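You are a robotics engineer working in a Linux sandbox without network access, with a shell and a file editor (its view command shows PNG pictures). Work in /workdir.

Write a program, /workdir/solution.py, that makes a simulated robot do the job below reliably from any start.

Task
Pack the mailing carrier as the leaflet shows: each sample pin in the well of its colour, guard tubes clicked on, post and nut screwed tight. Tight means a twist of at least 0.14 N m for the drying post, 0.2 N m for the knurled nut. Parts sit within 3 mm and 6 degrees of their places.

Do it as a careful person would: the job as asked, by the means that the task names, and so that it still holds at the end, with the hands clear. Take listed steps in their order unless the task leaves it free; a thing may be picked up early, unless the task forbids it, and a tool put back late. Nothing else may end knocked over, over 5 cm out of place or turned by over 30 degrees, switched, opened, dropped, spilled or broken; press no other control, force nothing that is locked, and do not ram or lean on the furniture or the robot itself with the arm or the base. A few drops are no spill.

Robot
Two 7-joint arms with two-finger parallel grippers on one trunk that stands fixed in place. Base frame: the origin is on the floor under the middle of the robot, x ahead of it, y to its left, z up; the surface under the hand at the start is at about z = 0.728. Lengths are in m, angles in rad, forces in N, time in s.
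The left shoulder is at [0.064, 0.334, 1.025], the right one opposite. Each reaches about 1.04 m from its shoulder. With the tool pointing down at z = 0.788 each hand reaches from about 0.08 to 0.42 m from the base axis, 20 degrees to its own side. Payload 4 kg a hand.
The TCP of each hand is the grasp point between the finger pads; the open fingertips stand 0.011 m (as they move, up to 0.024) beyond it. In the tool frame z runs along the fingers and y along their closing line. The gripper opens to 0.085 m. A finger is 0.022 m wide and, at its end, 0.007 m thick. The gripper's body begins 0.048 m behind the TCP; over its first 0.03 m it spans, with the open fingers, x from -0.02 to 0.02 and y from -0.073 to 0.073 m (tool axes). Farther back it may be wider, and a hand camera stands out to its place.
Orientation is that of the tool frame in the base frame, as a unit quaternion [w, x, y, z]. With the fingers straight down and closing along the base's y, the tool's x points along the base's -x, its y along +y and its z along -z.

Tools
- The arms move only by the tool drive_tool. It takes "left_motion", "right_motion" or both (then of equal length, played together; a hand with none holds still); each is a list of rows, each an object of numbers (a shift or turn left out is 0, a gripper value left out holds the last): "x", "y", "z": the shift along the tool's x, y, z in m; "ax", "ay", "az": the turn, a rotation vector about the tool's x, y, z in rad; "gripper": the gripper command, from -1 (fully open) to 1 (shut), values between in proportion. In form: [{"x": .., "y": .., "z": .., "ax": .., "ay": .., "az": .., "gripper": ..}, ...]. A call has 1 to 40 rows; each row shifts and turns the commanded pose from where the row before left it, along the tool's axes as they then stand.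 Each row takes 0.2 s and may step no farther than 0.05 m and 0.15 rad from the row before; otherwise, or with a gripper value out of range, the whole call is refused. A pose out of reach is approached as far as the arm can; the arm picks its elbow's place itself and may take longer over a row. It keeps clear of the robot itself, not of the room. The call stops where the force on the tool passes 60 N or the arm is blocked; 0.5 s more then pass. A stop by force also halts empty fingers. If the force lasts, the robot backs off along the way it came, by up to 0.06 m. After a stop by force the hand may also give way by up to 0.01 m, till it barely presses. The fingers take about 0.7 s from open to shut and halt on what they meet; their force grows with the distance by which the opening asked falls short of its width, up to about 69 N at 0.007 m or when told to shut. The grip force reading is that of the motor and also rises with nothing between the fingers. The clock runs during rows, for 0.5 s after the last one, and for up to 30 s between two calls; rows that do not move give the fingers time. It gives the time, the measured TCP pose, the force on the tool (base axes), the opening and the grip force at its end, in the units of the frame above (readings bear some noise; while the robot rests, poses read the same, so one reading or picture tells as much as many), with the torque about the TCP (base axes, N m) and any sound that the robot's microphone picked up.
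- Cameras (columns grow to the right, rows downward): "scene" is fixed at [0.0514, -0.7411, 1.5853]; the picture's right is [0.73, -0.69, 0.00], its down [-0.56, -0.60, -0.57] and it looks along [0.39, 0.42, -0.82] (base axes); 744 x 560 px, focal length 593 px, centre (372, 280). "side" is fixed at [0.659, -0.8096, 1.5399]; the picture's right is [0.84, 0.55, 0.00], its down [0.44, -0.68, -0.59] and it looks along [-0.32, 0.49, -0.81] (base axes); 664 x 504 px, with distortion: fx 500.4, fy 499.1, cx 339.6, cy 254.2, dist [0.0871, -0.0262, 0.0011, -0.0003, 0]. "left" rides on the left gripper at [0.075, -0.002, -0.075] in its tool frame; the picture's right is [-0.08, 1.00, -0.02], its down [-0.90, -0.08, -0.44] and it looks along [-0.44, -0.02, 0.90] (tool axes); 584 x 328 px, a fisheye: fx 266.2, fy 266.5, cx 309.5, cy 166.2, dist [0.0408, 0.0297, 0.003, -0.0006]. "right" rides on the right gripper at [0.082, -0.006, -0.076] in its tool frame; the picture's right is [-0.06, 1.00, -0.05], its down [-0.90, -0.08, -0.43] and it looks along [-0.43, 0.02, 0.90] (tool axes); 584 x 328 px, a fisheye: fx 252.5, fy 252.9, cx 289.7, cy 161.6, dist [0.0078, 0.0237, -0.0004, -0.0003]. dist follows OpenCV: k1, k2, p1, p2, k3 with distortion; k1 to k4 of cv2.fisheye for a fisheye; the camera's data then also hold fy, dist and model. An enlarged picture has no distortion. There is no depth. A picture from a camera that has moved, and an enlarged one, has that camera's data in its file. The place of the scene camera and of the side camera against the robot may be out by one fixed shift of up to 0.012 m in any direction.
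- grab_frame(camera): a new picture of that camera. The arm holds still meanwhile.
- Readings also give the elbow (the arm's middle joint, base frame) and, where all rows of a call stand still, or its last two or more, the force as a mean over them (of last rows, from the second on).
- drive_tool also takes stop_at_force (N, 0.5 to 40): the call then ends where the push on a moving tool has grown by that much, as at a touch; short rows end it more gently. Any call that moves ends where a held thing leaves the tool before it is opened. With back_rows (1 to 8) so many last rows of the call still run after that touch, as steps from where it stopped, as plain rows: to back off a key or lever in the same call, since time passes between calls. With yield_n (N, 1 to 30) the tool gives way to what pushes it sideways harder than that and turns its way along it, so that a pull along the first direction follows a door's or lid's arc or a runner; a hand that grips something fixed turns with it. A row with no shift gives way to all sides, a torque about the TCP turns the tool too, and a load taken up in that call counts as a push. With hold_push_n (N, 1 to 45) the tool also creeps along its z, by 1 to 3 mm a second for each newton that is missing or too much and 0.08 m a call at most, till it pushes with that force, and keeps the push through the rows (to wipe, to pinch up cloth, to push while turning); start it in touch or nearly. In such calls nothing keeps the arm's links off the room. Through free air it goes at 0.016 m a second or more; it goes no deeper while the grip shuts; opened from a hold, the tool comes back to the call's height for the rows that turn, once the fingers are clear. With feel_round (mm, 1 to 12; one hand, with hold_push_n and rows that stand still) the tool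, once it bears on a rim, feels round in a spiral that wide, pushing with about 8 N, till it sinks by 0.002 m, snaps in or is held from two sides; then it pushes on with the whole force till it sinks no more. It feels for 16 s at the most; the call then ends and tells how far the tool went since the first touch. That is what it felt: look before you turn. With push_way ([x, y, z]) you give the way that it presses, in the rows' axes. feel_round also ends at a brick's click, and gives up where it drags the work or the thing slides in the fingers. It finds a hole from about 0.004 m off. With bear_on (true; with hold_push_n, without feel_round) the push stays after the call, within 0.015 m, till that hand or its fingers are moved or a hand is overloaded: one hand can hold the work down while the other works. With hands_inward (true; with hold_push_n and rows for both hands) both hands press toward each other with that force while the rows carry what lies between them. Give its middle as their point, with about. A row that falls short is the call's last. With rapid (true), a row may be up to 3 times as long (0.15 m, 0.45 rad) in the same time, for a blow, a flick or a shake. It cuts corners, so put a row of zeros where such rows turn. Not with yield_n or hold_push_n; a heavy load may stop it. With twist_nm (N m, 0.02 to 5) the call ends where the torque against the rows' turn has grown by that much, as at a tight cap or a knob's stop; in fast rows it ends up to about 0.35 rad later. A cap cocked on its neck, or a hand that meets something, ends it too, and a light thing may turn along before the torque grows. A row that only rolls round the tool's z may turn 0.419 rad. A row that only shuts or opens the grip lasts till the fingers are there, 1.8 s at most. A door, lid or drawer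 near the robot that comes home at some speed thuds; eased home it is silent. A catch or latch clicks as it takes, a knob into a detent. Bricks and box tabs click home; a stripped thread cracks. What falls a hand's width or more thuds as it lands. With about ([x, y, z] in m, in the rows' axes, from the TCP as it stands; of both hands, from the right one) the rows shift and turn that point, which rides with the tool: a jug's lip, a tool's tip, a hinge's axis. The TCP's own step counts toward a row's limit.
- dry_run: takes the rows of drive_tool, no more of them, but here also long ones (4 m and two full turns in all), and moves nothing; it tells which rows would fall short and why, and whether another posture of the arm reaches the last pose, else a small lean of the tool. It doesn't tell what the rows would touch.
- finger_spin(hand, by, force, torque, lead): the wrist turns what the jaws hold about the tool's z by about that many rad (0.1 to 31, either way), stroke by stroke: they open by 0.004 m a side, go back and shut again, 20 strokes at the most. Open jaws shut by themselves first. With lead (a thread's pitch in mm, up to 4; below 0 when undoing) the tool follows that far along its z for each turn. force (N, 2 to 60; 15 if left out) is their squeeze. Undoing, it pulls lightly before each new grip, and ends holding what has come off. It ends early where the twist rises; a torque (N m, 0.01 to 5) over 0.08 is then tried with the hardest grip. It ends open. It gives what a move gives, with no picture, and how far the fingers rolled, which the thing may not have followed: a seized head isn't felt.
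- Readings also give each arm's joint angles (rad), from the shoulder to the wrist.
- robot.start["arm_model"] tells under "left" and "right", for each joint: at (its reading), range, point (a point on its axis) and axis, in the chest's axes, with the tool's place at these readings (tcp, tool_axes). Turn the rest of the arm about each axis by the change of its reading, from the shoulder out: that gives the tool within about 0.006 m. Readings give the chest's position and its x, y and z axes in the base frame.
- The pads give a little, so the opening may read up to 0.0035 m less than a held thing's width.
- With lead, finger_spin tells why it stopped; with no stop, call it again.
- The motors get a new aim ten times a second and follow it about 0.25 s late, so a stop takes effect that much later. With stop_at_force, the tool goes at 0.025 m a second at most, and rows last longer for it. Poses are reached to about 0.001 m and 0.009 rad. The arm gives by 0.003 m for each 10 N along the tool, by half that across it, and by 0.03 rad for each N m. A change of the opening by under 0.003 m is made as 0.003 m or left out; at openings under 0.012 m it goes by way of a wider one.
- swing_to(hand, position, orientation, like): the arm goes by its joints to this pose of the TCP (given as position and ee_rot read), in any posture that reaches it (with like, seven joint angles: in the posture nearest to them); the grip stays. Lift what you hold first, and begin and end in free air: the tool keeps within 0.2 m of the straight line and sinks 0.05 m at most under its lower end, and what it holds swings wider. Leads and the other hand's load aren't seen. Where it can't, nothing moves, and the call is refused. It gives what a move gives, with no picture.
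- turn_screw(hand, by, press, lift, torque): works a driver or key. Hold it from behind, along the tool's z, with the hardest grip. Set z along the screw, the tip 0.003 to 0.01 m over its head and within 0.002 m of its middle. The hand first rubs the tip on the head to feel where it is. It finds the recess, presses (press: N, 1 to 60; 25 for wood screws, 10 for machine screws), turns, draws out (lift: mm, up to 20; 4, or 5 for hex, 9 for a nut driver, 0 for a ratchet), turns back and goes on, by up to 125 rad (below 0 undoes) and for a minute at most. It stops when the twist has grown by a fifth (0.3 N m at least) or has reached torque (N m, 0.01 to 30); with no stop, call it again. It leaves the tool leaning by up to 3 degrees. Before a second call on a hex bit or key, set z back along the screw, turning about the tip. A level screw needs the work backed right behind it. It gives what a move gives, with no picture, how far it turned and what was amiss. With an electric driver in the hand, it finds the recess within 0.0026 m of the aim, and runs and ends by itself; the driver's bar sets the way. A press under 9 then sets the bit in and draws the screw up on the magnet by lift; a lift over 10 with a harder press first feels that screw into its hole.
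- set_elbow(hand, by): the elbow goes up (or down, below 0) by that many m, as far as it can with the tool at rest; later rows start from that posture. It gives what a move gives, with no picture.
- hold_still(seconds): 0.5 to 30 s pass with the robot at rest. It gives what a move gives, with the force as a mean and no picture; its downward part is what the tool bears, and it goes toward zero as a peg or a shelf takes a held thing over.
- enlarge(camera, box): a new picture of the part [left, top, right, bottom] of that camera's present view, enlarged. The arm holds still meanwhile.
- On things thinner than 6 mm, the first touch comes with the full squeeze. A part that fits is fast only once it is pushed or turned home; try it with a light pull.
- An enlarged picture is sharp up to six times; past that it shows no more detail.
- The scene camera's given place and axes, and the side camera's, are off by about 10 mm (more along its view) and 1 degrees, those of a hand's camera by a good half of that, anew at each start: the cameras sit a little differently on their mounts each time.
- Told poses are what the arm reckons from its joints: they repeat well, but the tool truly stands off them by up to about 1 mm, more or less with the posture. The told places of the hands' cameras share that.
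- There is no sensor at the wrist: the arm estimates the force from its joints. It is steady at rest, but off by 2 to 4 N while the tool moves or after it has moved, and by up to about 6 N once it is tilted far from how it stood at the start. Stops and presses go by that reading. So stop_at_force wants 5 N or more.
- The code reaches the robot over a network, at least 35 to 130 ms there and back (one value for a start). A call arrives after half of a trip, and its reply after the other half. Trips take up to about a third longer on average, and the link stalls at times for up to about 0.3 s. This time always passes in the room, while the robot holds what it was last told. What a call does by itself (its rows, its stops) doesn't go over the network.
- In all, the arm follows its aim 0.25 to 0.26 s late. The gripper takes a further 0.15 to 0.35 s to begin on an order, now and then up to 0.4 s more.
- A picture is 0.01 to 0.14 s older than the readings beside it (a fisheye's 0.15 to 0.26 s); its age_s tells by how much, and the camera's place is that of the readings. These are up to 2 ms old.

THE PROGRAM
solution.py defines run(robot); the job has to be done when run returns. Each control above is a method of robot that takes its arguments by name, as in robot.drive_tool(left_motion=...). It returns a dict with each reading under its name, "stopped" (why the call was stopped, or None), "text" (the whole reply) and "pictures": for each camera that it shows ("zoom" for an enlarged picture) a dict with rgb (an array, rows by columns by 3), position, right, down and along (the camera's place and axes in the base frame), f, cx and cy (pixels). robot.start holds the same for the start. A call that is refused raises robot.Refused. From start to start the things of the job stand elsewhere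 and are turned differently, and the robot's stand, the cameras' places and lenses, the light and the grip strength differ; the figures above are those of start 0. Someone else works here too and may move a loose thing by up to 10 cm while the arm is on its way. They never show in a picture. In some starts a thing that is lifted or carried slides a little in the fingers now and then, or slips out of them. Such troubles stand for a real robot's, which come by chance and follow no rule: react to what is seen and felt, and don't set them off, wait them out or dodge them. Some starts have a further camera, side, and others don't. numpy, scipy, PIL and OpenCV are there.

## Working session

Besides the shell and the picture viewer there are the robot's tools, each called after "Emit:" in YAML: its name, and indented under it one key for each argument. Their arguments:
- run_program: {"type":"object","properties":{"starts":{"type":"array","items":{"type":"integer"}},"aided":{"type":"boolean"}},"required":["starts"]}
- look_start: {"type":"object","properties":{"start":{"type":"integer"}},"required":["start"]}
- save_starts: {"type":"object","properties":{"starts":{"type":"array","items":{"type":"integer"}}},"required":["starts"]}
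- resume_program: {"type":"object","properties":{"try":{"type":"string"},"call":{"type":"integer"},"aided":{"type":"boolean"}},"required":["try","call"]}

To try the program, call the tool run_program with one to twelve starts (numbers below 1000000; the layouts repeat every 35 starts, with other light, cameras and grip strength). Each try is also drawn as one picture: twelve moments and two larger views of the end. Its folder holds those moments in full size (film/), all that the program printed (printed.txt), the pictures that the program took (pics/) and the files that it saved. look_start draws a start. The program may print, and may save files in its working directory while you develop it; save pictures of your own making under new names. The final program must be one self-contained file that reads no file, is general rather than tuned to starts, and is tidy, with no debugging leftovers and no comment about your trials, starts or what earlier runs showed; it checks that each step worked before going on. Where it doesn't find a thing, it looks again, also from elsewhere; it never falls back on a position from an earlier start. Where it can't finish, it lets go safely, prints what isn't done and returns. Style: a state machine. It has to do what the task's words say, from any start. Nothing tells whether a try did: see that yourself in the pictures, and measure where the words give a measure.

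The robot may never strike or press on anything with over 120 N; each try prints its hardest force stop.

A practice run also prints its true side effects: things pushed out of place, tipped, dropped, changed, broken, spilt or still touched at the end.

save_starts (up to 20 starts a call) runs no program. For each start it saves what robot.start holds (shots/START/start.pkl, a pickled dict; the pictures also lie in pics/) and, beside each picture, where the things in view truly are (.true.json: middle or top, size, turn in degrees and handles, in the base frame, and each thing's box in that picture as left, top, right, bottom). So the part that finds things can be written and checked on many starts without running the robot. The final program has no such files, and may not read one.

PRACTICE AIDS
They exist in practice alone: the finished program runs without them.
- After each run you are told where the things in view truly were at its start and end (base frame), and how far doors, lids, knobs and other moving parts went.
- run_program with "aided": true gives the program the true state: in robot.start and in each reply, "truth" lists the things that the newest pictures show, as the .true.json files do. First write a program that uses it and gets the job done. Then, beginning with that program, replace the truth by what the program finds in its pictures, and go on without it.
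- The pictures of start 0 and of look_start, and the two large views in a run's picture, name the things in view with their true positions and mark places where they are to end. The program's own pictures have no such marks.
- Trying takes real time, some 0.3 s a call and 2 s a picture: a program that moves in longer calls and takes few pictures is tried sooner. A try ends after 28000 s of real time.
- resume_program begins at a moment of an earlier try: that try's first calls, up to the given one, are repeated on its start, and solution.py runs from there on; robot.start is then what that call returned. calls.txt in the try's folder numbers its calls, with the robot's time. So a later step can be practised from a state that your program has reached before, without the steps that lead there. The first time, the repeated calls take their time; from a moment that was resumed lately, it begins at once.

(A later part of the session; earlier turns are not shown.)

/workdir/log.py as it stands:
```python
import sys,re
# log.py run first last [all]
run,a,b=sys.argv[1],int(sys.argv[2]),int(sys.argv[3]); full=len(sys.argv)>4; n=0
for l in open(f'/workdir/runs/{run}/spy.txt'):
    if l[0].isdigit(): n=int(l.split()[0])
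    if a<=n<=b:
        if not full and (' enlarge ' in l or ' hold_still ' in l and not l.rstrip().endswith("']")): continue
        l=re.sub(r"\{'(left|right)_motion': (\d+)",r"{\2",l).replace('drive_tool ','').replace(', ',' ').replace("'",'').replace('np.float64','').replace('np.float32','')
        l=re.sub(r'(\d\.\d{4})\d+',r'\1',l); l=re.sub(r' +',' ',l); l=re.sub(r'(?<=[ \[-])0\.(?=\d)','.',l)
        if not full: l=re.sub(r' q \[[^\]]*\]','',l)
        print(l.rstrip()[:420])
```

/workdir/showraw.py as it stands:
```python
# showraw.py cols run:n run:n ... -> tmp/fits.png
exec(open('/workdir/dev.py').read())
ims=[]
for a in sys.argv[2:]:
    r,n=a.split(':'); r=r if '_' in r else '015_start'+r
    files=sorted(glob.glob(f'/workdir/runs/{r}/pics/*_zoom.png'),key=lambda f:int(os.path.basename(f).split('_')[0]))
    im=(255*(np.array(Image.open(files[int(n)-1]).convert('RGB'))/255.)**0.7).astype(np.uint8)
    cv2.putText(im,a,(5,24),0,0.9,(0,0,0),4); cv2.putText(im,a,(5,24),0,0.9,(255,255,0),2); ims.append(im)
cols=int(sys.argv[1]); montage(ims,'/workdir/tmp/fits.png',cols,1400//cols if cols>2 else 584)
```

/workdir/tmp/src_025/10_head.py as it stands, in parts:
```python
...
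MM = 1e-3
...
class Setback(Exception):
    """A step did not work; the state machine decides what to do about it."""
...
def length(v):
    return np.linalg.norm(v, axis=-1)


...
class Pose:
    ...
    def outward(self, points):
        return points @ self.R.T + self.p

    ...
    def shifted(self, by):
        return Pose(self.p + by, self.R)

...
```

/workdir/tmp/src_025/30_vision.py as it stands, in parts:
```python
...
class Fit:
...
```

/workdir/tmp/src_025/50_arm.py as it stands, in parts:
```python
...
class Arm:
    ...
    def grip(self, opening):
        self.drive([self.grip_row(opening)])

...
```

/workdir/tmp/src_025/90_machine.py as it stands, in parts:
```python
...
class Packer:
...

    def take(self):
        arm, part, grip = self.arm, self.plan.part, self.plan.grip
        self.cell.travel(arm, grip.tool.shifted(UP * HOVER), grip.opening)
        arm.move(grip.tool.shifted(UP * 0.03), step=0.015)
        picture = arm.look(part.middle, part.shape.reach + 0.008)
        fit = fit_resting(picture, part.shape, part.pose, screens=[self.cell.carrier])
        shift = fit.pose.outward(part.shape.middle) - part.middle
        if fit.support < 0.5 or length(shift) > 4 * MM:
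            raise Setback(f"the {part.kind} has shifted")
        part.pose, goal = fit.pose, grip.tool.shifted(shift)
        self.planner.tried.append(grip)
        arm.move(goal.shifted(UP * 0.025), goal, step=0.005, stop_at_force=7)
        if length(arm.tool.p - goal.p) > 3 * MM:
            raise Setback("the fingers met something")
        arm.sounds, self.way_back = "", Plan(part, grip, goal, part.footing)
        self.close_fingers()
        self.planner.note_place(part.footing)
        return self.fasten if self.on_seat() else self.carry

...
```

```bash
cd /workdir && sed -n 60,157p src/30_vision.py
```

```text
        pixels = self.pixels(points)
        shown = ((pixels > margin) & (pixels < self.size - 1 - margin)).all(axis=-1)
        if len(self.boxes):
            eye = self.tool.inward(self.camera.p)
            sight = self.tool.inward(points) - eye + 1e-12
            for low, high in self.boxes:
                a, b = (low - eye) / sight, (high - eye) / sight
                enter, leave = np.minimum(a, b).max(axis=-1), np.maximum(a, b).min(axis=-1)
                shown &= (enter > leave) | (enter > 1) | (leave < 0)
        return shown

    def plan_view(self, centre, half, cell):
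        """The picture laid on the level plane through centre: rows run along y, columns along x."""
        steps = np.arange(-round(half / cell), round(half / cell) + 1) * cell
        points = centre + np.stack([*np.meshgrid(steps, steps), np.zeros((len(steps),) * 2)], -1)
        blur = 0.45 * cell / self.pixel_size(centre)
        image = cv2.GaussianBlur(self.smooth, (0, 0), blur) if blur > 0.8 else self.smooth
        return sample(image, self.pixels(points)), points

    def nearest_edges(self, pixels, normals, window):
        """For each pixel, how far along its normal the likeliest edge lies, and how distinct it is."""
        steps = np.linspace(-1, 1, 2 * int(2 * window + 3) + 1) * int(2 * window + 3) / 2
        line = pixels[:, None] + normals[:, None] * steps[:, None]
        aside = (normals[:, ::-1] * [1.5, -1.5])[:, None]
        left, middle, right = (sample(self.smooth, line + k * aside) for k in (-1, 0, 1))
        profile = (left + middle + right) / 3
        slope = length(profile[:, 2:] - profile[:, :-2])
        skew = length(right - left)[:, 2:-2] / 3
        before, here, after = slope[:, :-2], slope[:, 1:-1], slope[:, 2:]
        peak = (here > before) & (here >= after) & (here > 1.6 * self.grain) & (here > 2 * skew)
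        distinct = peak * here / (here + 3 * self.grain)
        best = np.argmax(distinct * np.exp(-(steps[2:-2] / window) ** 2), axis=1)
        at = np.arange(len(pixels)), best
        bend = np.minimum(before[at] - 2 * here[at] + after[at], -1e-6)
        return steps[2:-2][best] + np.clip(0.25 * (before[at] - after[at]) / bend, -1, 1), distinct[at]


@dataclass
class Fit:
    pose: Pose
    support: float
    shown: float


def match_edges(picture, shape, pose, screens, window):
    """The shape's edges that should show, and by how many windows the picture's lie off them."""
    points, tangents = shape.edges(pose, picture.camera.p)
    shown = picture.shows(points)
    for screen in screens:
        shown &= ~screen.hides(points, picture.camera.p)
    if shown.sum() < 20:
        return None
    points, tangents = points[shown], tangents[shown]
    pixels = picture.pixels(points)
    runs = picture.pixels(points + 1e-5 * tangents) - pixels
    normals = unit(runs)[:, ::-1] * [1, -1]
    offsets, distinct = picture.nearest_edges(pixels, normals, window)
    slopes = np.stack([((picture.pixels(points + 1e-5 * way) - pixels) * normals).sum(axis=1) / 1e-5
                       for way in np.eye(3)], axis=1)
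    return points, slopes / window, offsets / window, distinct, length(runs), shown


def fit_pose(picture, shape, guess, play, axes=np.eye(3), search=2.5 * MM, screens=()):
    """Moves the shape from guess until its edges lie on those in the picture.

    play holds how far it may plausibly be shifted along, and turned about, the three axes.
    screens are parts that may stand in front of it.
    """
    pose, moved, firmness = guess, np.zeros(6), np.diag(1 / np.square(play))
    size = picture.pixel_size(guess.outward(shape.middle)) if picture else 0.0
    for stage in (0, 0.2, 0.4, 0.6, 0.8, 1, 1):
        reach = search ** (1 - stage) * (0.3 * MM) ** stage
        match = size > 0 and match_edges(picture, shape, pose, screens, max(reach / size, 1.5 ** (2 - stage)))
        if not match:
            return Fit(guess, 0.0, 0.0)
        points, slopes, offsets, distinct, runs, shown = match
        middle = pose.outward(shape.middle)
        jacobian = np.hstack([slopes @ axes, np.cross(points - middle, slopes) @ axes])
        misses = offsets
        for spread in np.linspace(0.7, 0.25, 5):
            weighted = jacobian.T * distinct ** 2 / (spread ** 2 + misses ** 2) / 8
            step = np.linalg.solve(weighted @ jacobian + firmness, weighted @ offsets - firmness @ moved)
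            misses = offsets - jacobian @ step
        pose = pose.turned(turn(axes @ step[3:]), middle).shifted(axes @ step[:3])
        moved += step
    return Fit(pose, float(np.average((distinct > 0) & (np.abs(misses) < 0.6), weights=runs)), float(shown.mean()))


def best_fit(picture, shape, guesses, play, enough=0.85, **options):
    """Fits from one guess after another, until a fit has support enough."""
    fits = []
    for guess in guesses:
        fits.append(fit_pose(picture, shape, guess, play, **options))
        if fits[-1].support > enough:
            break
    return max(fits, key=lambda fit: fit.support)
```

```bash
cd /workdir && cat src/80_plan.py
```

```text
# ---------------------------------------------------------------------------------------------
# The steps of the job, and how to take hold of a part for one
# ---------------------------------------------------------------------------------------------

@dataclass(frozen=True)
class Handling:
    """How a kind of part is handled. Lengths are in mm, angles in degrees."""
    width: float         # between the jaws
    lowest_pad: float    # how far over its foot the fingertips stay
    pinch_lying: float   # how far from its foot it is taken when it lies
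    squeeze: float       # by how much the opening asked falls short of the width
    tilt_cost: float     # how much it matters, for each radian, that the fingers lean
    tilt_at_seat: float  # how far the fingers may lean when it is fitted
    entry: float         # the height over its seat at which it first meets the carrier
    entered: float       # the height over its seat down to which it slides without force


HANDLING = {
    "pin": Handling(22.5, 11.5, 15, 4, 2, 21, 10, 1.5),
    "tube": Handling(22.4, 13, 20, 5, 2, 21, 7, 2.5),
    "post": Handling(24.3, 56, 55, 5, 8, 21, 13, 7),
    "cover": Handling(35.6, 79, 85, 7, 2, 41, 60, 2.5),
    "washer": Handling(26, 1.5, 4, 4, 8, 21, 22, 6),
    "nut": Handling(28, 6, 11, 5, 8, 21, 13.7, 10),
}
UNDER_COVER = ("pin", "tube", "post")
THREAD_PITCH = 1.25 * MM
# The hue of each kind, if it has one, and its least and greatest saturation.
COLOURS = {"pin": (None, 0.17, 1), "tube": (None, 0, 1), "post": (None, 0, 1), "cover": (None, 0, 1),
           "washer": (10, 0.35, 1), "nut": (45, 0.3, 1)}
LEAST_TWIST = {"post": 0.14, "nut": 0.2}
TWIST_DOUBT = 0.22  # by how many N m a single reading of the twist may be off
STALL_TWIST = 0.6  # the twist at which a stroke is cut short, to spare the thread
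STANDING_UP_TILT = 70
DETOUR = 10.0  # the cost of setting a part down on its way
MAKESHIFT = 25.0  # the cost of a shallow or skew grip, for a part that lies hemmed in


@dataclass(eq=False)
class Step:
    """A part of that kind goes onto the carrier, with its foot at seat."""
    kind: str
    seat: np.ndarray
    well: int | None = None

    @property
    def sort(self):
        return self.kind, self.well


def leaflet_steps(scale):
    wells = WELL_CIRCLE * heading(around(6))
    seats = ([("pin", well + UP * WELL_FLOOR, number) for number, well in enumerate(wells)]
             + [("tube", well + UP * 40.7, None) for well in wells]
             + [(kind, UP * height, None) for kind, height in
                (("post", WELL_FLOOR), ("cover", 14.7), ("washer", 107.7), ("nut", 116.35))])
    return [Step(kind, seat * scale * MM, well) for kind, seat, well in seats]


@dataclass
class Grip:
    """A way to take a part: the tool's pose, the part's width, how far the tips reach round it, the opening."""
    tool: Pose
    width: float
    bite: float
    opening: float = 0.0
    arm: Arm | None = None
    cost: float = 0.0

    @classmethod
    def round(cls, point, R, bite, width, ground=0.0):
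        """The grip with the fingertips that far beyond point, or as far as the ground lets them."""
        corner = 11 * MM * abs(R[2, 0]) + (width / 2 + 9 * MM) * abs(R[2, 1])
        bite = min((ground + 1.2 * MM + corner - point[2]) / R[2, 2], bite)
        return cls(Pose(point + R[:, 2] * (bite - fingertip(width)), R), width, bite)

    def resembles(self, other):
        return length(self.tool.p - other.tool.p) < 0.012 and abs(self.tool.R[:, 1] @ other.tool.R[:, 1]) > 0.9

    def tilt_on(self, part):
        """By how many degrees the fingers lean from the part's axis."""
        return angle_between(self.tool.axis, -part.pose.axis) / DEG


@dataclass
class Plan:
    """Take part with grip and bring the tool to goal: at the seat of step or, with none, on the table."""
    part: Part
    grip: Grip
    goal: Pose
    footing: np.ndarray
    step: Step | None = None
    cost: float = 0.0


def cheapest(choices):
    return min((choice for choice in choices if choice and choice.cost < np.inf),
               key=lambda choice: choice.cost, default=None)


class Planner:
    """Chooses arm, grip and goal. A part may have to be laid more handily, or stood up, on its way."""

    def __init__(self, cell, scale):
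        self.cell, self.mm = cell, scale * MM
        self.free_places, self.tried = [], []

    def note_place(self, footing):
        """Where a part stood on the bare table, another can be set down later."""
        if abs(footing[2] - self.cell.table) < 3 * MM and not near_any(footing, self.free_places, 0.02):
            self.free_places.append(footing)

    def standing_grip(self, part, azimuth, tilt):
        """The grip on a part that stands on either end, with the pads as low as they may be."""
        rule, up = HANDLING[part.kind], part.pose.axis * np.sign(part.pose.axis[2])
        lowest = rule.lowest_pad * self.mm - part.shape.height / 2 if part.pose.upright else -7 * MM
        point = part.middle + up * (lowest + MM * (4 * np.cos(tilt) + 11 * abs(np.sin(tilt))))
        return Grip.round(point, turn_onto(UP, up) @ tool_turn(azimuth, tilt), 4 * MM, rule.width * self.mm)

    def standing_grips(self, part):
        """The ways to take a standing part, as lists of those that hold it alike."""
        for tilt in np.radians([0, 10, -10, 20, -20, 30, 40, 50] if part.pose.upright else [-25, -31, -37]):
            yield [self.standing_grip(part, azimuth, tilt) for azimuth in around(24)]

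    def square_grips(self, part):
        """The ways to take a lying part squarely by its sides or, a tube, by its ends."""
        rule, axis, ground = HANDLING[part.kind], part.pose.axis, part.footing[2]
        pinch, width = part.pose.outward(UP * rule.pinch_lying * self.mm), rule.width * self.mm
        ways = [(0, tilt, 0, pinch, width) for tilt in (0, 15, -22, -29, 30, -35, 45, 55)]
        ways += [(0, tilt, roll, pinch, width) for tilt in (0, 20, 32, -30) for roll in (-17, 17, -24, 24)]
        if part.kind == "tube":
            ways += [(90, tilt, 0, part.middle, part.shape.height) for tilt in (0, -15, 15, 30, 45, 55)]
        for (*angles, point, span), half_turn in itertools.product(ways, (0, np.pi)):
            aside, tilt, roll = np.radians(angles)
            R = turn(axis * roll) @ tool_turn(azimuth_of(axis) + aside + half_turn, tilt)
            yield [Grip.round(point, R, 6 * MM, span, ground)]

    def makeshift_grips(self, part):
        """The ways to take a lying part askew or with the very fingertips."""
        axis, skin, ground = part.pose.axis, part.skin, part.footing[2]
        pinch = part.pose.outward(UP * HANDLING[part.kind].pinch_lying * self.mm)
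        ways = [(0, 0, bite, pinch + axis * along * MM) for bite in (4, 0.5, -1.5) for along in (0, -5, 5)]
        ways += [(tilt, 0, 5, part.middle) for tilt in (15, 28, 40, 52)]
        ways += [(0, roll, 5, part.middle) for roll in (-16, 16, -24, 24, -32, 32)]
        for (tilt, roll, bite, point), aside in itertools.product(ways, around(24)):
            R = turn(axis * roll * DEG) @ tool_turn(azimuth_of(axis) + aside, tilt * DEG)
            x, y, _ = Pose(point, R).inward(skin).T
            low, high = np.percentile(y[np.abs(x) < 13 * MM], [0, 100])
            grip = Grip.round(point + R[:, 1] * (low + high) / 2, R, bite * MM, high - low, ground)
            if grip.bite > -1.6 * MM:
                yield [replace(grip, cost=MAKESHIFT + 5 + 3 * abs(np.sin(2 * aside)) - grip.bite / MM)]

    def pose_cost(self, arm, tool, opening, obstacles, lift):
        """How awkward and how tight it is to bring the tool down by lift to that pose."""
        strain = arm.chain.strain(tool, tool.shifted(UP * lift))
        if strain == np.inf:
            return strain
        boxes = arm.boxes(opening)
        gaps, heights = self.cell.gaps(tool, boxes, obstacles)
        for height in np.arange(0.025, lift + 0.02, 0.03) if gaps.min() > 0 else ():
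            gaps = np.minimum(gaps, self.cell.gaps(tool.shifted(UP * height), boxes, obstacles)[0])
        fingers, rest = gaps[:4].min() / MM, min(gaps[4:].min(), heights[4:].min()) / MM
        if fingers < 0.4 or rest < 3:
            return np.inf
        return strain + 3 / fingers + 8 / rest + 0.03 * abs(arm.chain.posture(tool)[6])

    def usable_grips(self, part, arms, most_tilt=180, makeshift=False):
        """The best grip of each arm for each way to hold the part that leans no more from its axis."""
        obstacles = self.cell.obstacles(part)
        ways = (self.makeshift_grips if makeshift else self.square_grips) if part.pose.lying else self.standing_grips
        for grips, arm in itertools.product(ways(part), arms):
            if grips[0].tilt_on(part) < most_tilt:
                effort = (grips[0].cost + HANDLING[part.kind].tilt_cost * angle_between(grips[0].tool.axis, -UP)
                          + 18 * grips[0].tool.R[2, 1] ** 2 + length(arm.tool.p - self.cell.carrier.middle))
                for slack, extra in ((12 * MM, 0.0), (6 * MM, 1.5)):
                    best = cheapest(replace(grip, arm=arm, opening=grip.width + slack, cost=effort + extra
                                            + 4 * sum(map(grip.resembles, self.tried))
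                                            + self.pose_cost(arm, grip.tool, grip.width + slack, obstacles, HOVER))
                                    for grip in grips)
                    if best:
                        yield best
                        break

    def deliver(self, part, grip, targets, step=None):
        """The best plan to bring the part in that grip to one of the targets: (pose, cost) pairs."""
        obstacles, held = self.cell.obstacles(part), part.pose.inverse() @ grip.tool
        lift = self.clear_height(step) if step else HOVER

        def plan_for(pose, cost):
            goal = pose @ held
            if pose.lying:
                lean = np.arctan2(np.cross(UP, goal.axis) @ pose.axis, -goal.axis[2])
                goal = goal.turned(turn(pose.axis * lean), pose.p)
            return Plan(part, grip, goal, part.shape.footing(pose), step,
                        grip.cost + cost + self.pose_cost(grip.arm, goal, grip.opening, obstacles, lift))

        return cheapest(itertools.starmap(plan_for, targets))

    def transfer(self, part, grips, targets, step=None):
        best = None
        for grip in sorted(grips, key=lambda grip: grip.cost):
            if targets and (best is None or grip.cost + min(cost for _, cost in targets) + 0.6 < best.cost):
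                best = cheapest([best, self.deliver(part, grip, targets, step)])
        return best

    def clear_height(self, step):
        """How high over its seat a part is clear of all that is on the carrier."""
        return self.cell.carrier.shape.height - step.seat[2] + 0.012

    def rest_places(self, part):
        """The best few of the places where the part can be set down."""
        if part.kind == "cover":
            return self.wide_places(part)
        others = cKDTree(flat(self.cell.obstacles(part)))
        rooms = [others.query(flat(place))[0] - part.shape.radius for place in self.free_places]
        ranked = sorted(zip(rooms, self.free_places), key=lambda pair: length(
            pair[1] - self.cell.carrier.pose.p + [0.12, 0, 0]) - 4 * min(pair[0], 0.04))
        return [place for room, place in ranked if room > 0.008][:5]

    def wide_places(self, part):
        """Places for a wide part, the safest first: on the bare table amid the work, or across a mat or rack."""
        cell, radius, rated, places = self.cell, part.shape.radius, [], []
        work = np.array([*self.free_places, *(other.middle for other in (cell.carrier, *cell.parts))])
        low = np.nonzero(cell.clutter[:, 2] < cell.table + 0.025)
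        edges, others = cell.clutter[low], cKDTree(flat(np.delete(cell.obstacles(part), low, axis=0)))
        for x, y in itertools.product(*map(np.arange, work.min(axis=0), work.max(axis=0), (0.008, 0.008))):
            spot = np.array([x, y, cell.table])
            room, away = others.query(flat(spot))[0] - radius, length(flat(edges - spot)) - radius
            bearing = edges[np.abs(away) < 4 * MM]
            if (away < 6 * MM).sum() < 5:
                rated.append((min(room, depth_within(work, spot, 0) - 0.025), spot))
            elif len(bearing):
                spot[2] = np.percentile(bearing[:, 2], 70)
                bearing = bearing[np.abs(bearing[:, 2] - spot[2]) < 2.5 * MM]
                rated.append((min(room, depth_within(bearing, spot, 2) - 0.015), spot))
        for margin, spot in sorted(rated, key=lambda pair: -pair[0]):
            if margin > 8 * MM and not near_any(spot, places, 0.04):
                places.append(spot)
        return places

    @staticmethod
    def upright_at(part, foot, cost):
        upright = turn_onto(part.pose.axis, UP) @ part.pose.R
        return [(Pose(foot, turn(UP * yaw) @ upright), cost) for yaw in around(18)]

    def seat_targets(self, part, step):
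        return self.upright_at(part, self.cell.carrier.pose.outward(step.seat), 0.0)

    def standing_targets(self, part):
        """Upright poses on free places from which one arm can take the part straight to the carrier."""
        def serves(arm, *points):
            return arm.chain.strain(*(Pose(p + UP * 0.14, tool_turn(azimuth_of(p - arm.chain.shoulder), 0.0))
                                      for p in points)) < np.inf

        return [target for rank, place in enumerate(self.rest_places(part))
                if any(serves(arm, place, self.cell.carrier.pose.p) for arm in self.cell.arms)
                and not (part.pose.upright and length(place - part.pose.p) < 0.03)
                for target in self.upright_at(part, place, DETOUR + 0.25 * rank)]

    def lying_targets(self, part):
        """Lying poses on free places from which the part can be stood up."""
        start, standing, targets, known = part.pose, self.standing_targets(part), [], {}

        def stand_up_cost(grip):
            hold = grip.arm, *np.round(part.pose.axis @ grip.tool.R, 2)
            if hold not in known:
                plan = self.deliver(part, grip, standing)
                known[hold] = plan.cost - grip.cost if plan else np.inf
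            return grip.cost + known[hold]

        for place, axis in itertools.product(self.rest_places(part), heading(around(10))):
            part.pose = part.shape.resting(turn_onto(UP, axis), place)
            costs = map(stand_up_cost, self.usable_grips(part, self.cell.arms, STANDING_UP_TILT))
            targets.append((part.pose, DETOUR + min(costs, default=np.inf)))
        part.pose = start
        return [target for target in targets if target[1] < np.inf]

    def put_away(self, part, grips, places):
        """How to set the part down the way up that it is, on one of the places; the earlier, the better."""
        return self.transfer(part, grips, [(part.shape.resting(turn(UP * yaw) @ part.pose.R, place), DETOUR + rank)
                                           for rank, place in enumerate(places) for yaw in around(12)])

    def make_room(self, part):
        """How to move a neighbour out of the way, if the part cannot be taken properly because of it."""
        cell = self.cell

        def effort(other, place):
            start, other.pose = other.pose, other.shape.resting(other.pose.R, place)
            grip, other.pose = cheapest(self.usable_grips(part, cell.arms)), start
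            return grip.cost if grip else np.inf

        for other in sorted(cell.parts, key=lambda other: length(other.middle - part.middle))[1:4]:
            least = effort(other, np.zeros(3))
            if other.support and least < effort(other, other.footing) == np.inf:
                places = [place for place in self.rest_places(other) if effort(other, place) < least + 2]
                plan = self.put_away(other, self.usable_grips(other, cell.arms), places)
                if plan:
                    return plan
        return None

    def plan(self, part, step, arms, held=None):
        """How to bring the part nearer to its step's seat, with one of the arms or in the grip held."""
        def grips(most_tilt):
            if held:
                return [held] if held.tilt_on(part) < most_tilt + 4 else []
            return list(self.usable_grips(part, arms, most_tilt))

        direct = self.transfer(part, grips(HANDLING[part.kind].tilt_at_seat), self.seat_targets(part, step), step)
        upright = direct or self.transfer(part, grips(STANDING_UP_TILT), self.standing_targets(part))
        if upright or (part.pose.upright and not held):
            return upright
        any_grips = grips(180) or list(self.usable_grips(part, arms, makeshift=True))
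        return self.transfer(part, any_grips, self.lying_targets(part)) if any_grips else None
```

```bash
cd /workdir && python3 log.py 026_start108 886 915 | cut -c1-170; python3 showraw.py 3 026_start108:237 026_start108:238 026_start108:236; ls runs/026_start108/film
```

```text
 # fit take pic 280 sup .0 shown .0 moved [0. 0. 0.] deg .0
 # SETBACK the tube has shifted
 # STATE recover
888 1683.4 state/recover/rise r {4} p [.6625 -.0304 .8243] F [.3 -.2 -1.0] M [.07 .05 -.04] w .0304 .1
 # plan tube None [676. -34. 733.] [ .5 -.86 0. ] right tilt -27 w 30 cost 11.5 35.0 to [.405 -.007 .757] cpu 4.13
889 1689.9 inspect/look_down/travel r {8} p [.4015 -.0814 .9139] F [-.4 1.6 -.6] M [-.16 -.08 .03] w .0851 .1
890 1691.2 look_down/travel/lift_elbow set_elbow r {by: .3} p [.4015 -.0814 .9139] F [-1.2 .7 .1] M [-.05 -.11 .0] w .0851 .0 [right hand out of reach approached as far a
 # plan tube None [676. -34. 733.] [ .5 -.86 0. ] right tilt -27 w 30 cost 11.7 35.3 to [.405 -.007 .757] cpu 4.18
893 1699.6 inspect/look_down/travel r {6} p [.6194 -.0804 .912] F [-.3 .3 .1] M [-.15 .01 .17] w .0851 .1
 # plan tube None [676. -34. 734.] [ .51 -.86 0. ] right tilt 55 w 48 cost 6.3 29.6 to [.413 -.013 .753] cpu 4.07
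 # STATE approach
896 1709.2 state/approach/travel r {8} p [.6616 -.042 .8156] F [-.1 .3 -2.2] M [.0 .1 -.07] w .0484 .1
 # fit approach pic 283 sup .8 shown 1.0 moved [ .84 .46 -.76] deg .52
 # plan tube None [676. -34. 733.] [ .5 -.86 0. ] right tilt 55 w 48 cost 6.8 30.1 to [.413 -.013 .753] cpu 3.99
899 1715.2 take/travel r {1} p [.6621 -.0424 .8144] F [.1 .7 -.1] M [-.14 .28 -.1] w .0484 .1
900 1716.3 take r {3} p [.6624 -.0414 .7742] F [-.5 .6 -2.3] M [-.03 -.06 -.06] w .0484 .1
 # fit take pic 284 sup .9 shown 1.0 moved [-.32 .12 .23] deg .01
903 1719.2 take r {6 stop_at_force: 7} p [.6616 -.0421 .7453] F [.7 .9 -1.8] M [-.03 .08 -.03] w .0484 .0
904 1720.6 take/close_fingers/grip r {1} p [.6618 -.0421 .745] F [-.2 1.8 -2.6] M [-.01 -.09 -.18] w .0361 45.0
905 1721.9 carry/rise r {4} p [.662 -.0429 .7852] F [.3 2.3 -2.6] M [-.07 .08 -.25] w .0361 44.8
 # fit measure_load pic 285 sup .88 shown 1.0 moved [ .87 -.23 -.26] deg .1
 # plan tube None [677. -34. 774.] [ .51 -.86 -0. ] right tilt 55 w 48 cost 6.8 30.1 to [.413 -.014 .754] cpu 4.07
908 1730.5 carry/travel r {13} p [.4126 -.0135 .7842] F [-.7 .9 1.2] M [-.08 -.11 .16] w .0361 44.5
 # fit measure_load pic 286 sup .88 shown 1.0 moved [ .03 -.02 .04] deg .05
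911 1733.0 set_down r {4 stop_at_force: 8} p [.4134 -.0129 .7662] F [1.0 .4 1.1] M [-.09 .05 .15] w .0361 45.4
912 1734.9 set_down r {7 stop_at_force: 6} p [.4134 -.0127 .7545] F [-.4 -.5 3.5] M [.12 .01 .14] w .0361 44.8
913 1736.1 set_down/let_go r {1} p [.4132 -.0129 .7529] F [.4 1.0 2.3] M [-.06 .04 .17] w .048 .0
914 1737.6 set_down/rise r {5} p [.4135 -.0129 .8034] F [-.5 .0 .0] M [.02 .02 -.07] w .048 .1
 # plan tube None [414. -12. 734.] [ .81 -.59 -0. ] right tilt -29 w 36 cost 1.7 13.1 to [.462 .02 .752] cpu .24
915 1739.2 inspect/look_down/travel r {4} p [.4194 -.0399 .9132] F [-.6 1.6 -1.6] M [-.25 .12 .01] w .0847 .0
00_0s.png
01_75s.png
02_126s.png
03_252s.png
04_486s.png
05_748s.png
06_926s.png
07_1264s.png
08_1731s.png
09_2244s.png
10_2489s.png
11_2868s.png
```

View /workdir/tmp/fits.png

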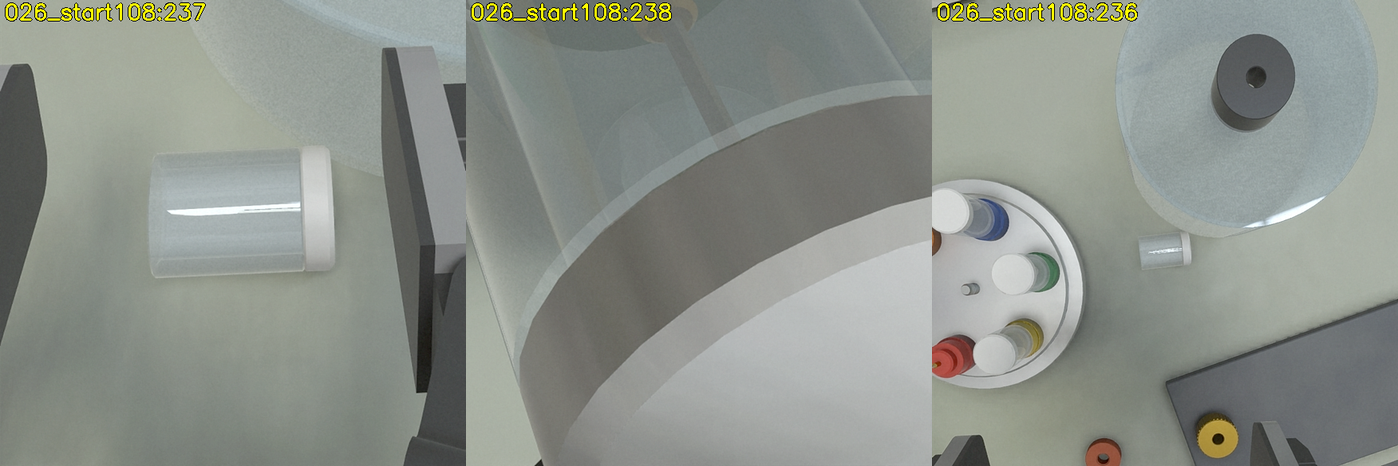

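```bash
cd /workdir && python3 - <<'E'
p='src/90_machine.py'; s=open(p).read()
old='''        shift = fit.pose.outward(part.shape.middle) - part.middle
        if fit.support < 0.5 or length(shift) > 4 * MM:
            raise Setback(f"the {part.kind} has shifted")
        part.pose, goal = fit.pose, grip.tool.shifted(shift)
        self.planner.tried.append(grip)
'''
new='''        if fit.shown < 0.3:
            fit = Fit(part.pose, 1.0, fit.shown)
        shift = fit.pose.outward(part.shape.middle) - part.middle
        self.planner.tried.append(grip)
        if fit.support < 0.5 or length(shift) > 4 * MM:
            raise Setback(f"the {part.kind} has shifted")
        part.pose, goal = fit.pose, grip.tool.shifted(shift)
'''
assert s.count(old)==1
s=s.replace(old,new)
old='''    def take(self):
'''
new='''    def take(self):
        """Takes the part after a last look; where the carrier hides it from there, by the look before."""
'''
assert s.count(old)==1
s=s.replace(old,new)
open(p,'w').write(s)
E
grep -h "# fit take" runs/02[156]_start*/spy.txt | sed -E 's/.*sup (\S+) shown (\S+).*/\2 \1/' | sort -n | awk '$1<0.6' | uniq -c | head -20; cat src/60_cell.py src/75_survey.py
```

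```text
     10 0.0 0.0
# ---------------------------------------------------------------------------------------------
# The work cell: what stands where, and how the arms get about in it
# ---------------------------------------------------------------------------------------------

@dataclass(eq=False)
class Part:
    """A part. well is, for a pin, the number of the well of its colour.

    support tells how well it showed when last looked for; with none, it is merely kept clear of.
    """
    kind: str
    shape: Shape
    pose: Pose
    well: int | None = None
    support: float = 1.0

    @property
    def sort(self):
        return self.kind, self.well

    @property
    def middle(self):
        return self.pose.outward(self.shape.middle)

    @property
    def footing(self):
        return self.shape.footing(self.pose)

    @property
    def skin(self):
        return self.pose.outward(self.shape.skin)

    def hides(self, points, eye):
        return self.shape.hides(self.pose.inward(points), self.pose.inward(eye))

    def envelops(self, points, margin):
        return self.shape.envelops(self.pose.inward(points), margin)

    def overlaps(self, other):
        return any(a.envelops(np.vstack([b.skin, b.middle]), -2 * MM).any() for a, b in ((self, other), (other, self)))

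    def bears(self, other):
        """Whether the other part touches this one from above without lying inside it."""
        core = self.pose.inward(0.8 * other.skin + 0.2 * other.middle)
        return (core[:, 2].min() > 0 and self.shape.contains(core).mean() < 0.2
                and cKDTree(self.skin).query(other.skin)[0].min() < 7 * MM)


class Cell:
    """The robot's two arms and its knowledge of the table."""

    def __init__(self, robot):
        self.arms = [Arm(robot, "right"), Arm(robot, "left")]
        self.table = ROUGH_TABLE_HEIGHT
        self.carrier = None
        self.parts = []
        self.clutter = self.unknown_ground()
        self.caution = {}

    def unknown_ground(self):
        """Stand-in obstacles until the table is mapped: low things anywhere, the leaflet behind."""
        points = np.array([(x, y, self.table + 0.125) for x in np.arange(0.2, 1.2, 0.015)
                           for y in np.arange(-0.7, 0.7, 0.015)])
        if self.carrier is None:
            return points + UP * 0.08
        away = flat(points - self.carrier.pose.p)
        rise = np.clip((length(away) - 0.09) / np.tan(20 * DEG), 0.125, LEAFLET_HEIGHT) - 0.125
        points[:, 2] += rise * (np.abs(azimuth_of(away)) < 95 * DEG)
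        return points[length(away) > 0.09]

    def aboard(self, part):
        return near_any(part.middle, [self.carrier.pose.p], self.carrier.shape.radius)

    def obstacles(self, without=None):
        return np.vstack([self.clutter] + [part.skin for part in (self.carrier, *self.parts)
                                           if part and part is not without])

    def gaps(self, tool, boxes, obstacles):
        """For each box of a hand at that pose, the distance to the obstacles and to the table."""
        upward = tool.R[2]
        lowest = tool.p[2] + np.minimum(boxes[:, 0] * upward, boxes[:, 1] * upward).sum(axis=1)
        points = tool.inward(obstacles[obstacles[:, 2] > lowest.min() - 0.03])
        near = ((points > boxes[:, 0].min(axis=0) - 0.03) & (points < boxes[:, 1].max(axis=0) + 0.03))
        return np.minimum(box_gaps(points[near.all(axis=1)], boxes), 0.03), lowest - self.table

    def route(self, arm, goal, joints, boxes, obstacles):
        """The lowest clear way to goal. A long one follows the joints, so that the wrist never winds up."""
        count = 2 + int(max(np.abs(joints - arm.joints).max() / 0.08, length(goal.p - arm.aim.p) / 0.012))
        shares = np.linspace(0, 1, count)
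        if goal.close_to(arm.aim):
            poses = [arm.aim.toward(goal, share) for share in shares]
        else:
            model = list(map(arm.chain.forward, arm.chain.joint_path(arm.joints, joints, count)))
            first, last = model[0].inverse() @ arm.aim, model[-1].inverse() @ goal
            poses = [pose @ first.toward(last, share) for pose, share in zip(model, shares)]
        ends = arm.aim.p[2], goal.p[2]
        heights = np.full(count, min(ends)) if arm.load else np.linspace(*ends, count)

        def blocked(pose):
            from_end = min(length(flat(pose.p - end.p)) + 0.1 * length(turn_vector(end.R.T @ pose.R))
                           + max(end.p[2] - pose.p[2], 0.0) for end in (arm.aim, goal))
            margin = min(0.02, 0.4 * from_end)
            return margin > 0.5 * MM and np.min(self.gaps(pose, boxes, obstacles)) < margin

        for i, pose in enumerate(poses):
            while blocked(Pose(flat(pose.p) + UP * heights[i], pose.R)):
                heights[i] += 0.01
        heights[[0, -1]] = np.maximum(heights[[0, -1]], ends)
        heights = np.minimum(np.maximum.accumulate(heights), np.maximum.accumulate(heights[::-1])[::-1])
        heights = np.max([heights, np.r_[heights[1:], 0], np.r_[0, heights[:-1]]], axis=0)
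        return [Pose(flat(pose.p) + UP * z, pose.R) for pose, z in zip(poses, heights)] + [goal]

    def travel(self, arm, goal, opening=None):
        """Takes the hand to goal through free air, with the other arm out of the way."""
        for other in self.arms:
            if other is not arm:
                self.park(other)
        self.go(arm, goal, opening)

    def go(self, arm, goal, opening=None):
        joints = arm.chain.posture(goal)
        if joints is None:
            raise Setback("a pose is out of the arm's reach")
        boxes = arm.boxes(max(arm.opening, opening or 0.0))
        if arm.load:
            skin = arm.in_hand.outward(arm.load.shape.skin)
            boxes = np.vstack([boxes, [[skin.min(axis=0), skin.max(axis=0)]]])
        for afresh in (arm.tangled and not goal.close_to(arm.aim), True):
            if afresh:
                self.untangle(arm)
            route = self.route(arm, goal, joints, boxes, self.obstacles(arm.load))
            rows = arm.rows_through(route, 0.03 if arm.load else 0.04)
            if opening is not None:
                rows[0].update(arm.grip_row(opening))
            if arm.drive(rows, **self.caution):
                arm.lift_elbow()
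                return
            if arm.reply["stopped"]:
                if "force" in arm.reply["stopped"]:
                    self.caution = {"stop_at_force": 15}
                raise Setback(arm.reply["stopped"])
        arm.chain.failed_postures.append(joints)
        raise Setback("the arm did not get to its goal")

    def untangle(self, arm):
        """Lifts the hand clear of everything and swings the arm back into a plain posture, if there is a way."""
        arm.rise(max(self.table + LEAFLET_HEIGHT + 0.03 - arm.aim.p[2], 0.0))
        azimuth = np.clip(azimuth_of(arm.tool.p - arm.chain.shoulder), -40 * DEG, 40 * DEG)
        for reach in (0.42, 0.33, 0.5):
            if arm.swing(arm.drawn_back(azimuth, reach)):
                break

    def park(self, arm):
        """Draws an arm back in front of its own shoulder, out of the other's way."""
        rest = arm.drawn_back(np.sign(arm.chain.shoulder[1]) * 25 * DEG, 0.28)
        if length(arm.tool.p - rest.p) > 0.02:
            self.go(arm, rest)

    def viewpoints(self, arm, point, tilts, distances, asides=(0.0,)):
        """Reachable, clear tool poses from which the arm's camera looks at point."""
        obstacles, boxes = self.obstacles(), arm.boxes()
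        for view in itertools.product(wrapped(around(12)), np.multiply(tilts, DEG), distances, asides):
            pose = arm.viewpoint(point, *view)
            if arm.chain.strain(pose) < 1.5 and np.min(self.gaps(pose, boxes, obstacles)) > 0.015:
                yield pose

    def look_down(self, point, distance, favourite=None):
        """Brings whichever camera does it best over point. Returns that arm, or None if none can."""
        def cost(choice):
            arm, pose = choice
            return (4 * angle_between(pose.outward(arm.mount.p) - point, UP) + arm.chain.strain(pose)
                    + 0.1 * np.abs(arm.chain.posture(pose) - arm.joints).max()
                    + 0.6 * length(pose.p - arm.tool.p) - 2 * (arm is favourite))

        choices = [(arm, pose) for arm in self.arms
                   for pose in self.viewpoints(arm, point, (-15, 0, 15, 30, 45), [distance])]
        if not choices:
            return None
        arm, pose = min(choices, key=cost)
        self.travel(arm, pose, WIDE_OPEN)
        return arm


# ---------------------------------------------------------------------------------------------
# Keeping track of the loose parts
# ---------------------------------------------------------------------------------------------

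class Survey:
    """Looks for the loose parts and maps the table round them."""

    HEIGHT, PITCH, TILE = 0.43, 0.23, 0.085

    def __init__(self, cell, shapes, hues, steps):
        self.cell, self.shapes, self.hues, self.steps = cell, shapes, hues, steps
        self.edges, self.eyes = np.empty((2, 0, 3))
        self.sheet, self.along = np.empty((0, 3)), np.array([0.0, 1.0, 0.0])
        self.mapped, self.refuted = [], []
        self.fallen = set()

    def doubts(self, part):
        """How often a close look has shown nothing where that part seems to be."""
        return sum(other.kind == part.kind and other.pose.axis @ part.pose.axis > 0.9
                   and near_any(other.middle, [part.middle], 8 * MM) for other in self.refuted)

    def shortfall(self, sort):
        return (sum(step.sort == sort for step in self.steps)
                - sum(part.sort == sort for part in self.cell.parts if part.support and self.doubts(part) < 2))

    def missing(self):
        return sum(max(self.shortfall(sort), 0) for sort in {step.sort for step in self.steps})

    def astray(self, kind):
        """Whether a part of that kind has been lost, so that it may rest anywhere and in any way."""
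        return kind in self.fallen or any(part.kind == kind and not part.support for part in self.cell.parts)

    def identify(self, arm, picture, kind, fit):
        """The part that a fit stands for, or None if its outline, colour or place is not that kind's."""
        if fit.support < (0.5 if fit.pose.lying and kind != "cover" else 0.6) or fit.shown < 0.35:
            return None
        shape, carrier = self.shapes[kind], self.cell.carrier
        if kind == "nut" and not fit.pose.lying:
            fit = fit_collar(picture, shape, fit)
        hue, saturation = tint(picture, shape, fit.pose, shape.skin)
        own_hue, palest, deepest = COLOURS[kind]
        if not palest <= saturation <= deepest or (own_hue is not None and hue_gap(hue, own_hue) > 20):
            return None
        if palest and paint_evidence(picture, shape, fit.pose, hue, saturation) < 0.72:
            return None
        if kind == "tube" and fit.support < PLAIN_SUPPORT and not tube_like(picture, shape, fit.pose):
            return None
        well = int(hue_gap(hue, self.hues[arm]).argmin()) if kind == "pin" else None
        part = Part(kind, shape, fit.pose, well, fit.support)
        aboard = self.cell.aboard(part)
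        if aboard and not (part.footing[2] < self.highest_rest(kind, well) and carrier.bears(part)):
            return None
        if kind != "tube" or fit.pose.lying:
            return part
        mouth = mouth_evidence(picture, shape, fit.pose) > 0.028
        if fit.pose.upright:
            return None if mouth else part
        # A tube's mouth is a bare ring, so anything else that fits in its place is the likelier.
        return replace(part, support=0.5 + 0.1 * fit.support) if mouth and not aboard else None

    def highest_rest(self, kind, well=None):
        """The level up to which a part that is still wanted may have come to rest on the carrier."""
        return self.cell.table + max((step.seat[2] + (HANDLING[kind].entry + 5) * MM for step in self.steps
                                      if step.kind == kind and well in (None, step.well)), default=0.0)

    def examine(self, arm, picture, part):
        """A known part as the picture shows it, or None if it is not there."""
        fit = fit_resting(picture, part.shape, part.pose, thorough=True, screens=[self.cell.carrier])
        return self.identify(arm, picture, part.kind, fit)

    def stances(self, kind):
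        if not self.astray(kind):
            return [LYING if kind == "tube" else STANDING]
        return [STANDING, LYING, TIPPED if kind == "cover" else LEANING] + [UPSIDE_DOWN] * (kind == "tube")

    def finds(self, arm, picture, kind, ground, half, likely):
        """The parts of that kind that rest in the square round ground, in places that are likely."""
        shape = self.shapes[kind]
        for turns in self.stances(kind):
            for _, guess in likely_poses(picture, shape, turns, ground, half)[:25]:
                if likely(Part(kind, shape, guess)):
                    measure = fit_lying_tube if kind == "tube" and guess.lying else fit_resting
                    fit = measure(picture, shape, guess, screens=[self.cell.carrier])
                    if fit and fit.shown > 0.6:
                        yield self.identify(arm, picture, kind, fit)

    def discover(self, arm, picture, kind, centre, half):
        """The parts of that kind in the square round centre: on the table or, if astray, on the carrier."""
        sheet, carrier = cKDTree(self.sheet), self.cell.carrier

        def in_the_open(part):
            sight = np.linspace(part.middle, picture.camera.p, 80)
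            return (sheet.query(sight)[0].min() > 8 * MM and not carrier.envelops(sight, 0.0).any()
                    and (self.astray(kind) or not carrier.overlaps(part)))

        ground = flat(centre) + UP * self.cell.table
        yield from self.finds(arm, picture, kind, ground + UP * (0.012 if kind == "post" else 0.004), half, in_the_open)
        if self.astray(kind) and np.abs(ground - carrier.pose.p).max() < half + carrier.shape.radius:
            top = self.highest_rest(kind) - ground[2]
            for level in np.arange(0.01, top, 0.005) if kind == "cover" else np.arange(0.02, top, 0.01)[-6:]:
                yield from self.finds(arm, picture, kind, ground + UP * level, half, carrier.bears)

    def close_finds(self, arm, part):
        """What a close look shows in a part's place: the part itself, whose height is in doubt, or its like."""
        picture = arm.look(part.middle, part.shape.reach + 0.02)
        if picture:
            for rise in sorted(range(-12, 13, 4), key=abs):
                yield self.examine(arm, picture, replace(part, pose=part.pose.shifted(UP * rise * MM)))
            yield from self.discover(arm, picture, part.kind, part.middle, 0.025)

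    def confirm(self, arm, part):
        """Measures a part from close by. Returns what stands in its place, or None."""
        finds = []
        for find in filter(None, self.close_finds(arm, part)):
            finds.append(find)
            if find.support > 0.75:
                break
        found, part.support = max(finds, key=lambda find: find.support, default=None), 0.0
        if found:
            self.cell.parts = [other for other in self.cell.parts
                               if other is not part and not found.overlaps(other)] + [found]
            self.refuted = [other for other in self.refuted if not found.overlaps(other)]
        else:
            self.refuted.append(part)
        return found

    def in_plain_view(self, picture, part):
        points = part.skin[::7]
        shown = picture.shows(points)
        for other in (self.cell.carrier, *self.cell.parts) if shown.any() else ():
            if other is not part and other.support:
                shown &= ~other.hides(points, picture.camera.p)
        return shown.mean() > 0.9

    def scan(self, arm, centre, half):
        """Looks at the square round centre, and brings the list of parts up to date."""
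        picture = arm.look(flat(centre) + UP * (self.cell.table + 0.02), 1.25 * half + 0.015)
        if picture is None:
            return
        known = [part for part in self.cell.parts
                 if np.abs(flat(part.middle - centre)).max() < half - 0.01 and self.in_plain_view(picture, part)]
        finds = [self.examine(arm, picture, part) for part in known]
        for kind in {step.kind for step in self.steps}:
            finds += self.discover(arm, picture, kind, centre, half)
        for part in known:
            part.support = 0.0
        for find in sorted(filter(None, finds), key=lambda find: -find.support):
            self.note(find, picture.camera.p)
        self.cell.parts = [part for part in self.cell.parts if part.support or self.shortfall(part.sort) > 0]
        self.redraw()

    def note(self, find, eye):
        """Enters a find, unless a better one in its place or on its line of sight explains what was seen."""
        sunk = max(self.cell.table - find.footing[2], 0.0)
        find.pose = find.pose.shifted(on_level(eye, find.middle, find.middle[2] + sunk) - find.middle)
        sight = find.middle + unit(eye - find.middle) * np.arange(-0.12, 0.12, 0.003)[:, None]
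        parts = self.cell.parts
        twins = [part for part in parts if part.kind == find.kind and length(part.middle - find.middle) < 0.016]
        clashing = [part for part in parts if part.overlaps(find)]
        in_line = [part for part in parts if part.kind != "cover" and part.envelops(sight, -1 * MM).any()]
        if all(rival.support < find.support for rival in twins or clashing + in_line):
            for part in clashing:
                part.support = 0.0
            self.cell.parts = [part for part in parts if part not in twins] + [find]

    def redraw(self):
        """Makes the map of the clutter: all edges that are no part's, and the whole leaflet."""
        for part in (self.cell.carrier, *self.cell.parts):
            levels = np.linspace(part.skin[:, 2].min(), part.skin[:, 2].max(), 9)[:, None, None]
            sights = on_level(self.eyes, self.edges, levels)
            foreign = ~part.envelops(sights, 5 * MM).any(axis=0)
            self.edges, self.eyes = self.edges[foreign], self.eyes[foreign]
        self.cell.clutter = np.vstack([self.edges[self.edges[:, 2] > self.cell.table + 4 * MM], self.sheet])

    def map_from(self, arm, centre, half):
        """Takes two small steps aside, and adds to the map what the three views show."""
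        pictures, home = [arm.look(centre, half)], arm.aim
        for side in (-30 * DEG, 30 * DEG):
            arm.move(home.shifted(0.07 * heading(azimuth_of(arm.chain.shoulder - home.p) + side)))
            pictures.append(arm.look(centre, half))
        if all(pictures):
            points = relief(pictures, centre, half)
            self.edges = np.vstack([self.edges, points])
            self.eyes = np.vstack([self.eyes, np.broadcast_to(pictures[0].camera.p, points.shape)])
            self.redraw()
            self.sheet, self.along = leaflet_sheet(self.edges, self.cell.table) or (self.sheet, self.along)
            self.redraw()

    def stations(self, centre, shift):
        """Places in front of the leaflet to look down on, nearest to centre first."""
        ahead = np.cross(self.along, UP) * np.sign(self.along[1])
        base = flat(self.cell.carrier.pose.p) + UP * self.cell.table
        places = [base + self.PITCH * ((across + shift) * self.along + (row + shift) * ahead)
                  for across in range(-2, 3) for row in (0, -1, -2)]
        return sorted((place for place in places if place[0] > 0.12),
                      key=lambda place: np.hypot((place - centre) @ self.along, 1.5 * (place - centre) @ ahead))

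    def agenda(self):
        """The looks to take for what is missing: where it was last seen, then farther and farther off."""
        carrier = self.cell.carrier.pose.p
        leads = [part.middle for part in self.cell.parts if not part.support]
        centre = leads[0] if leads else carrier - [0.08, 0, 0]
        close = [partial(self.inspect, lead, None) for lead in leads]
        if near_any(carrier, leads, 0.16):
            close += [partial(self.inspect, carrier + aside, None) for aside in 0.04 * heading(around(3))]
        places = (*leads, *self.stations(centre, 0.0), *self.stations(centre, 0.5))
        return close + [partial(self.visit, place) for place in places]

    def visit(self, place):
        """Looks over the wide ground round place, and maps it if that is not yet done."""
        place = flat(place) + UP * self.cell.table
        arm = self.cell.look_down(place, self.HEIGHT)
        if arm:
            for corner in heading(around(4) + 45 * DEG):
                self.scan(arm, place + corner * self.TILE * np.sqrt(2), self.TILE + 0.01)
            if not near_any(place, self.mapped, 0.17):
                self.map_from(arm, place, 0.24)
                self.mapped.append(place)

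    def inspect(self, place, arm):
        """Looks closely at the ground round place, with that arm if it can."""
        if not near_any(place, self.mapped, 0.17):
            self.visit(place)
        ground = flat(place) + UP * self.cell.table
        arm = self.cell.look_down(ground, 0.3, arm) or self.cell.look_down(ground, 0.4, arm)
        if arm:
            self.scan(arm, place, 0.09)
```

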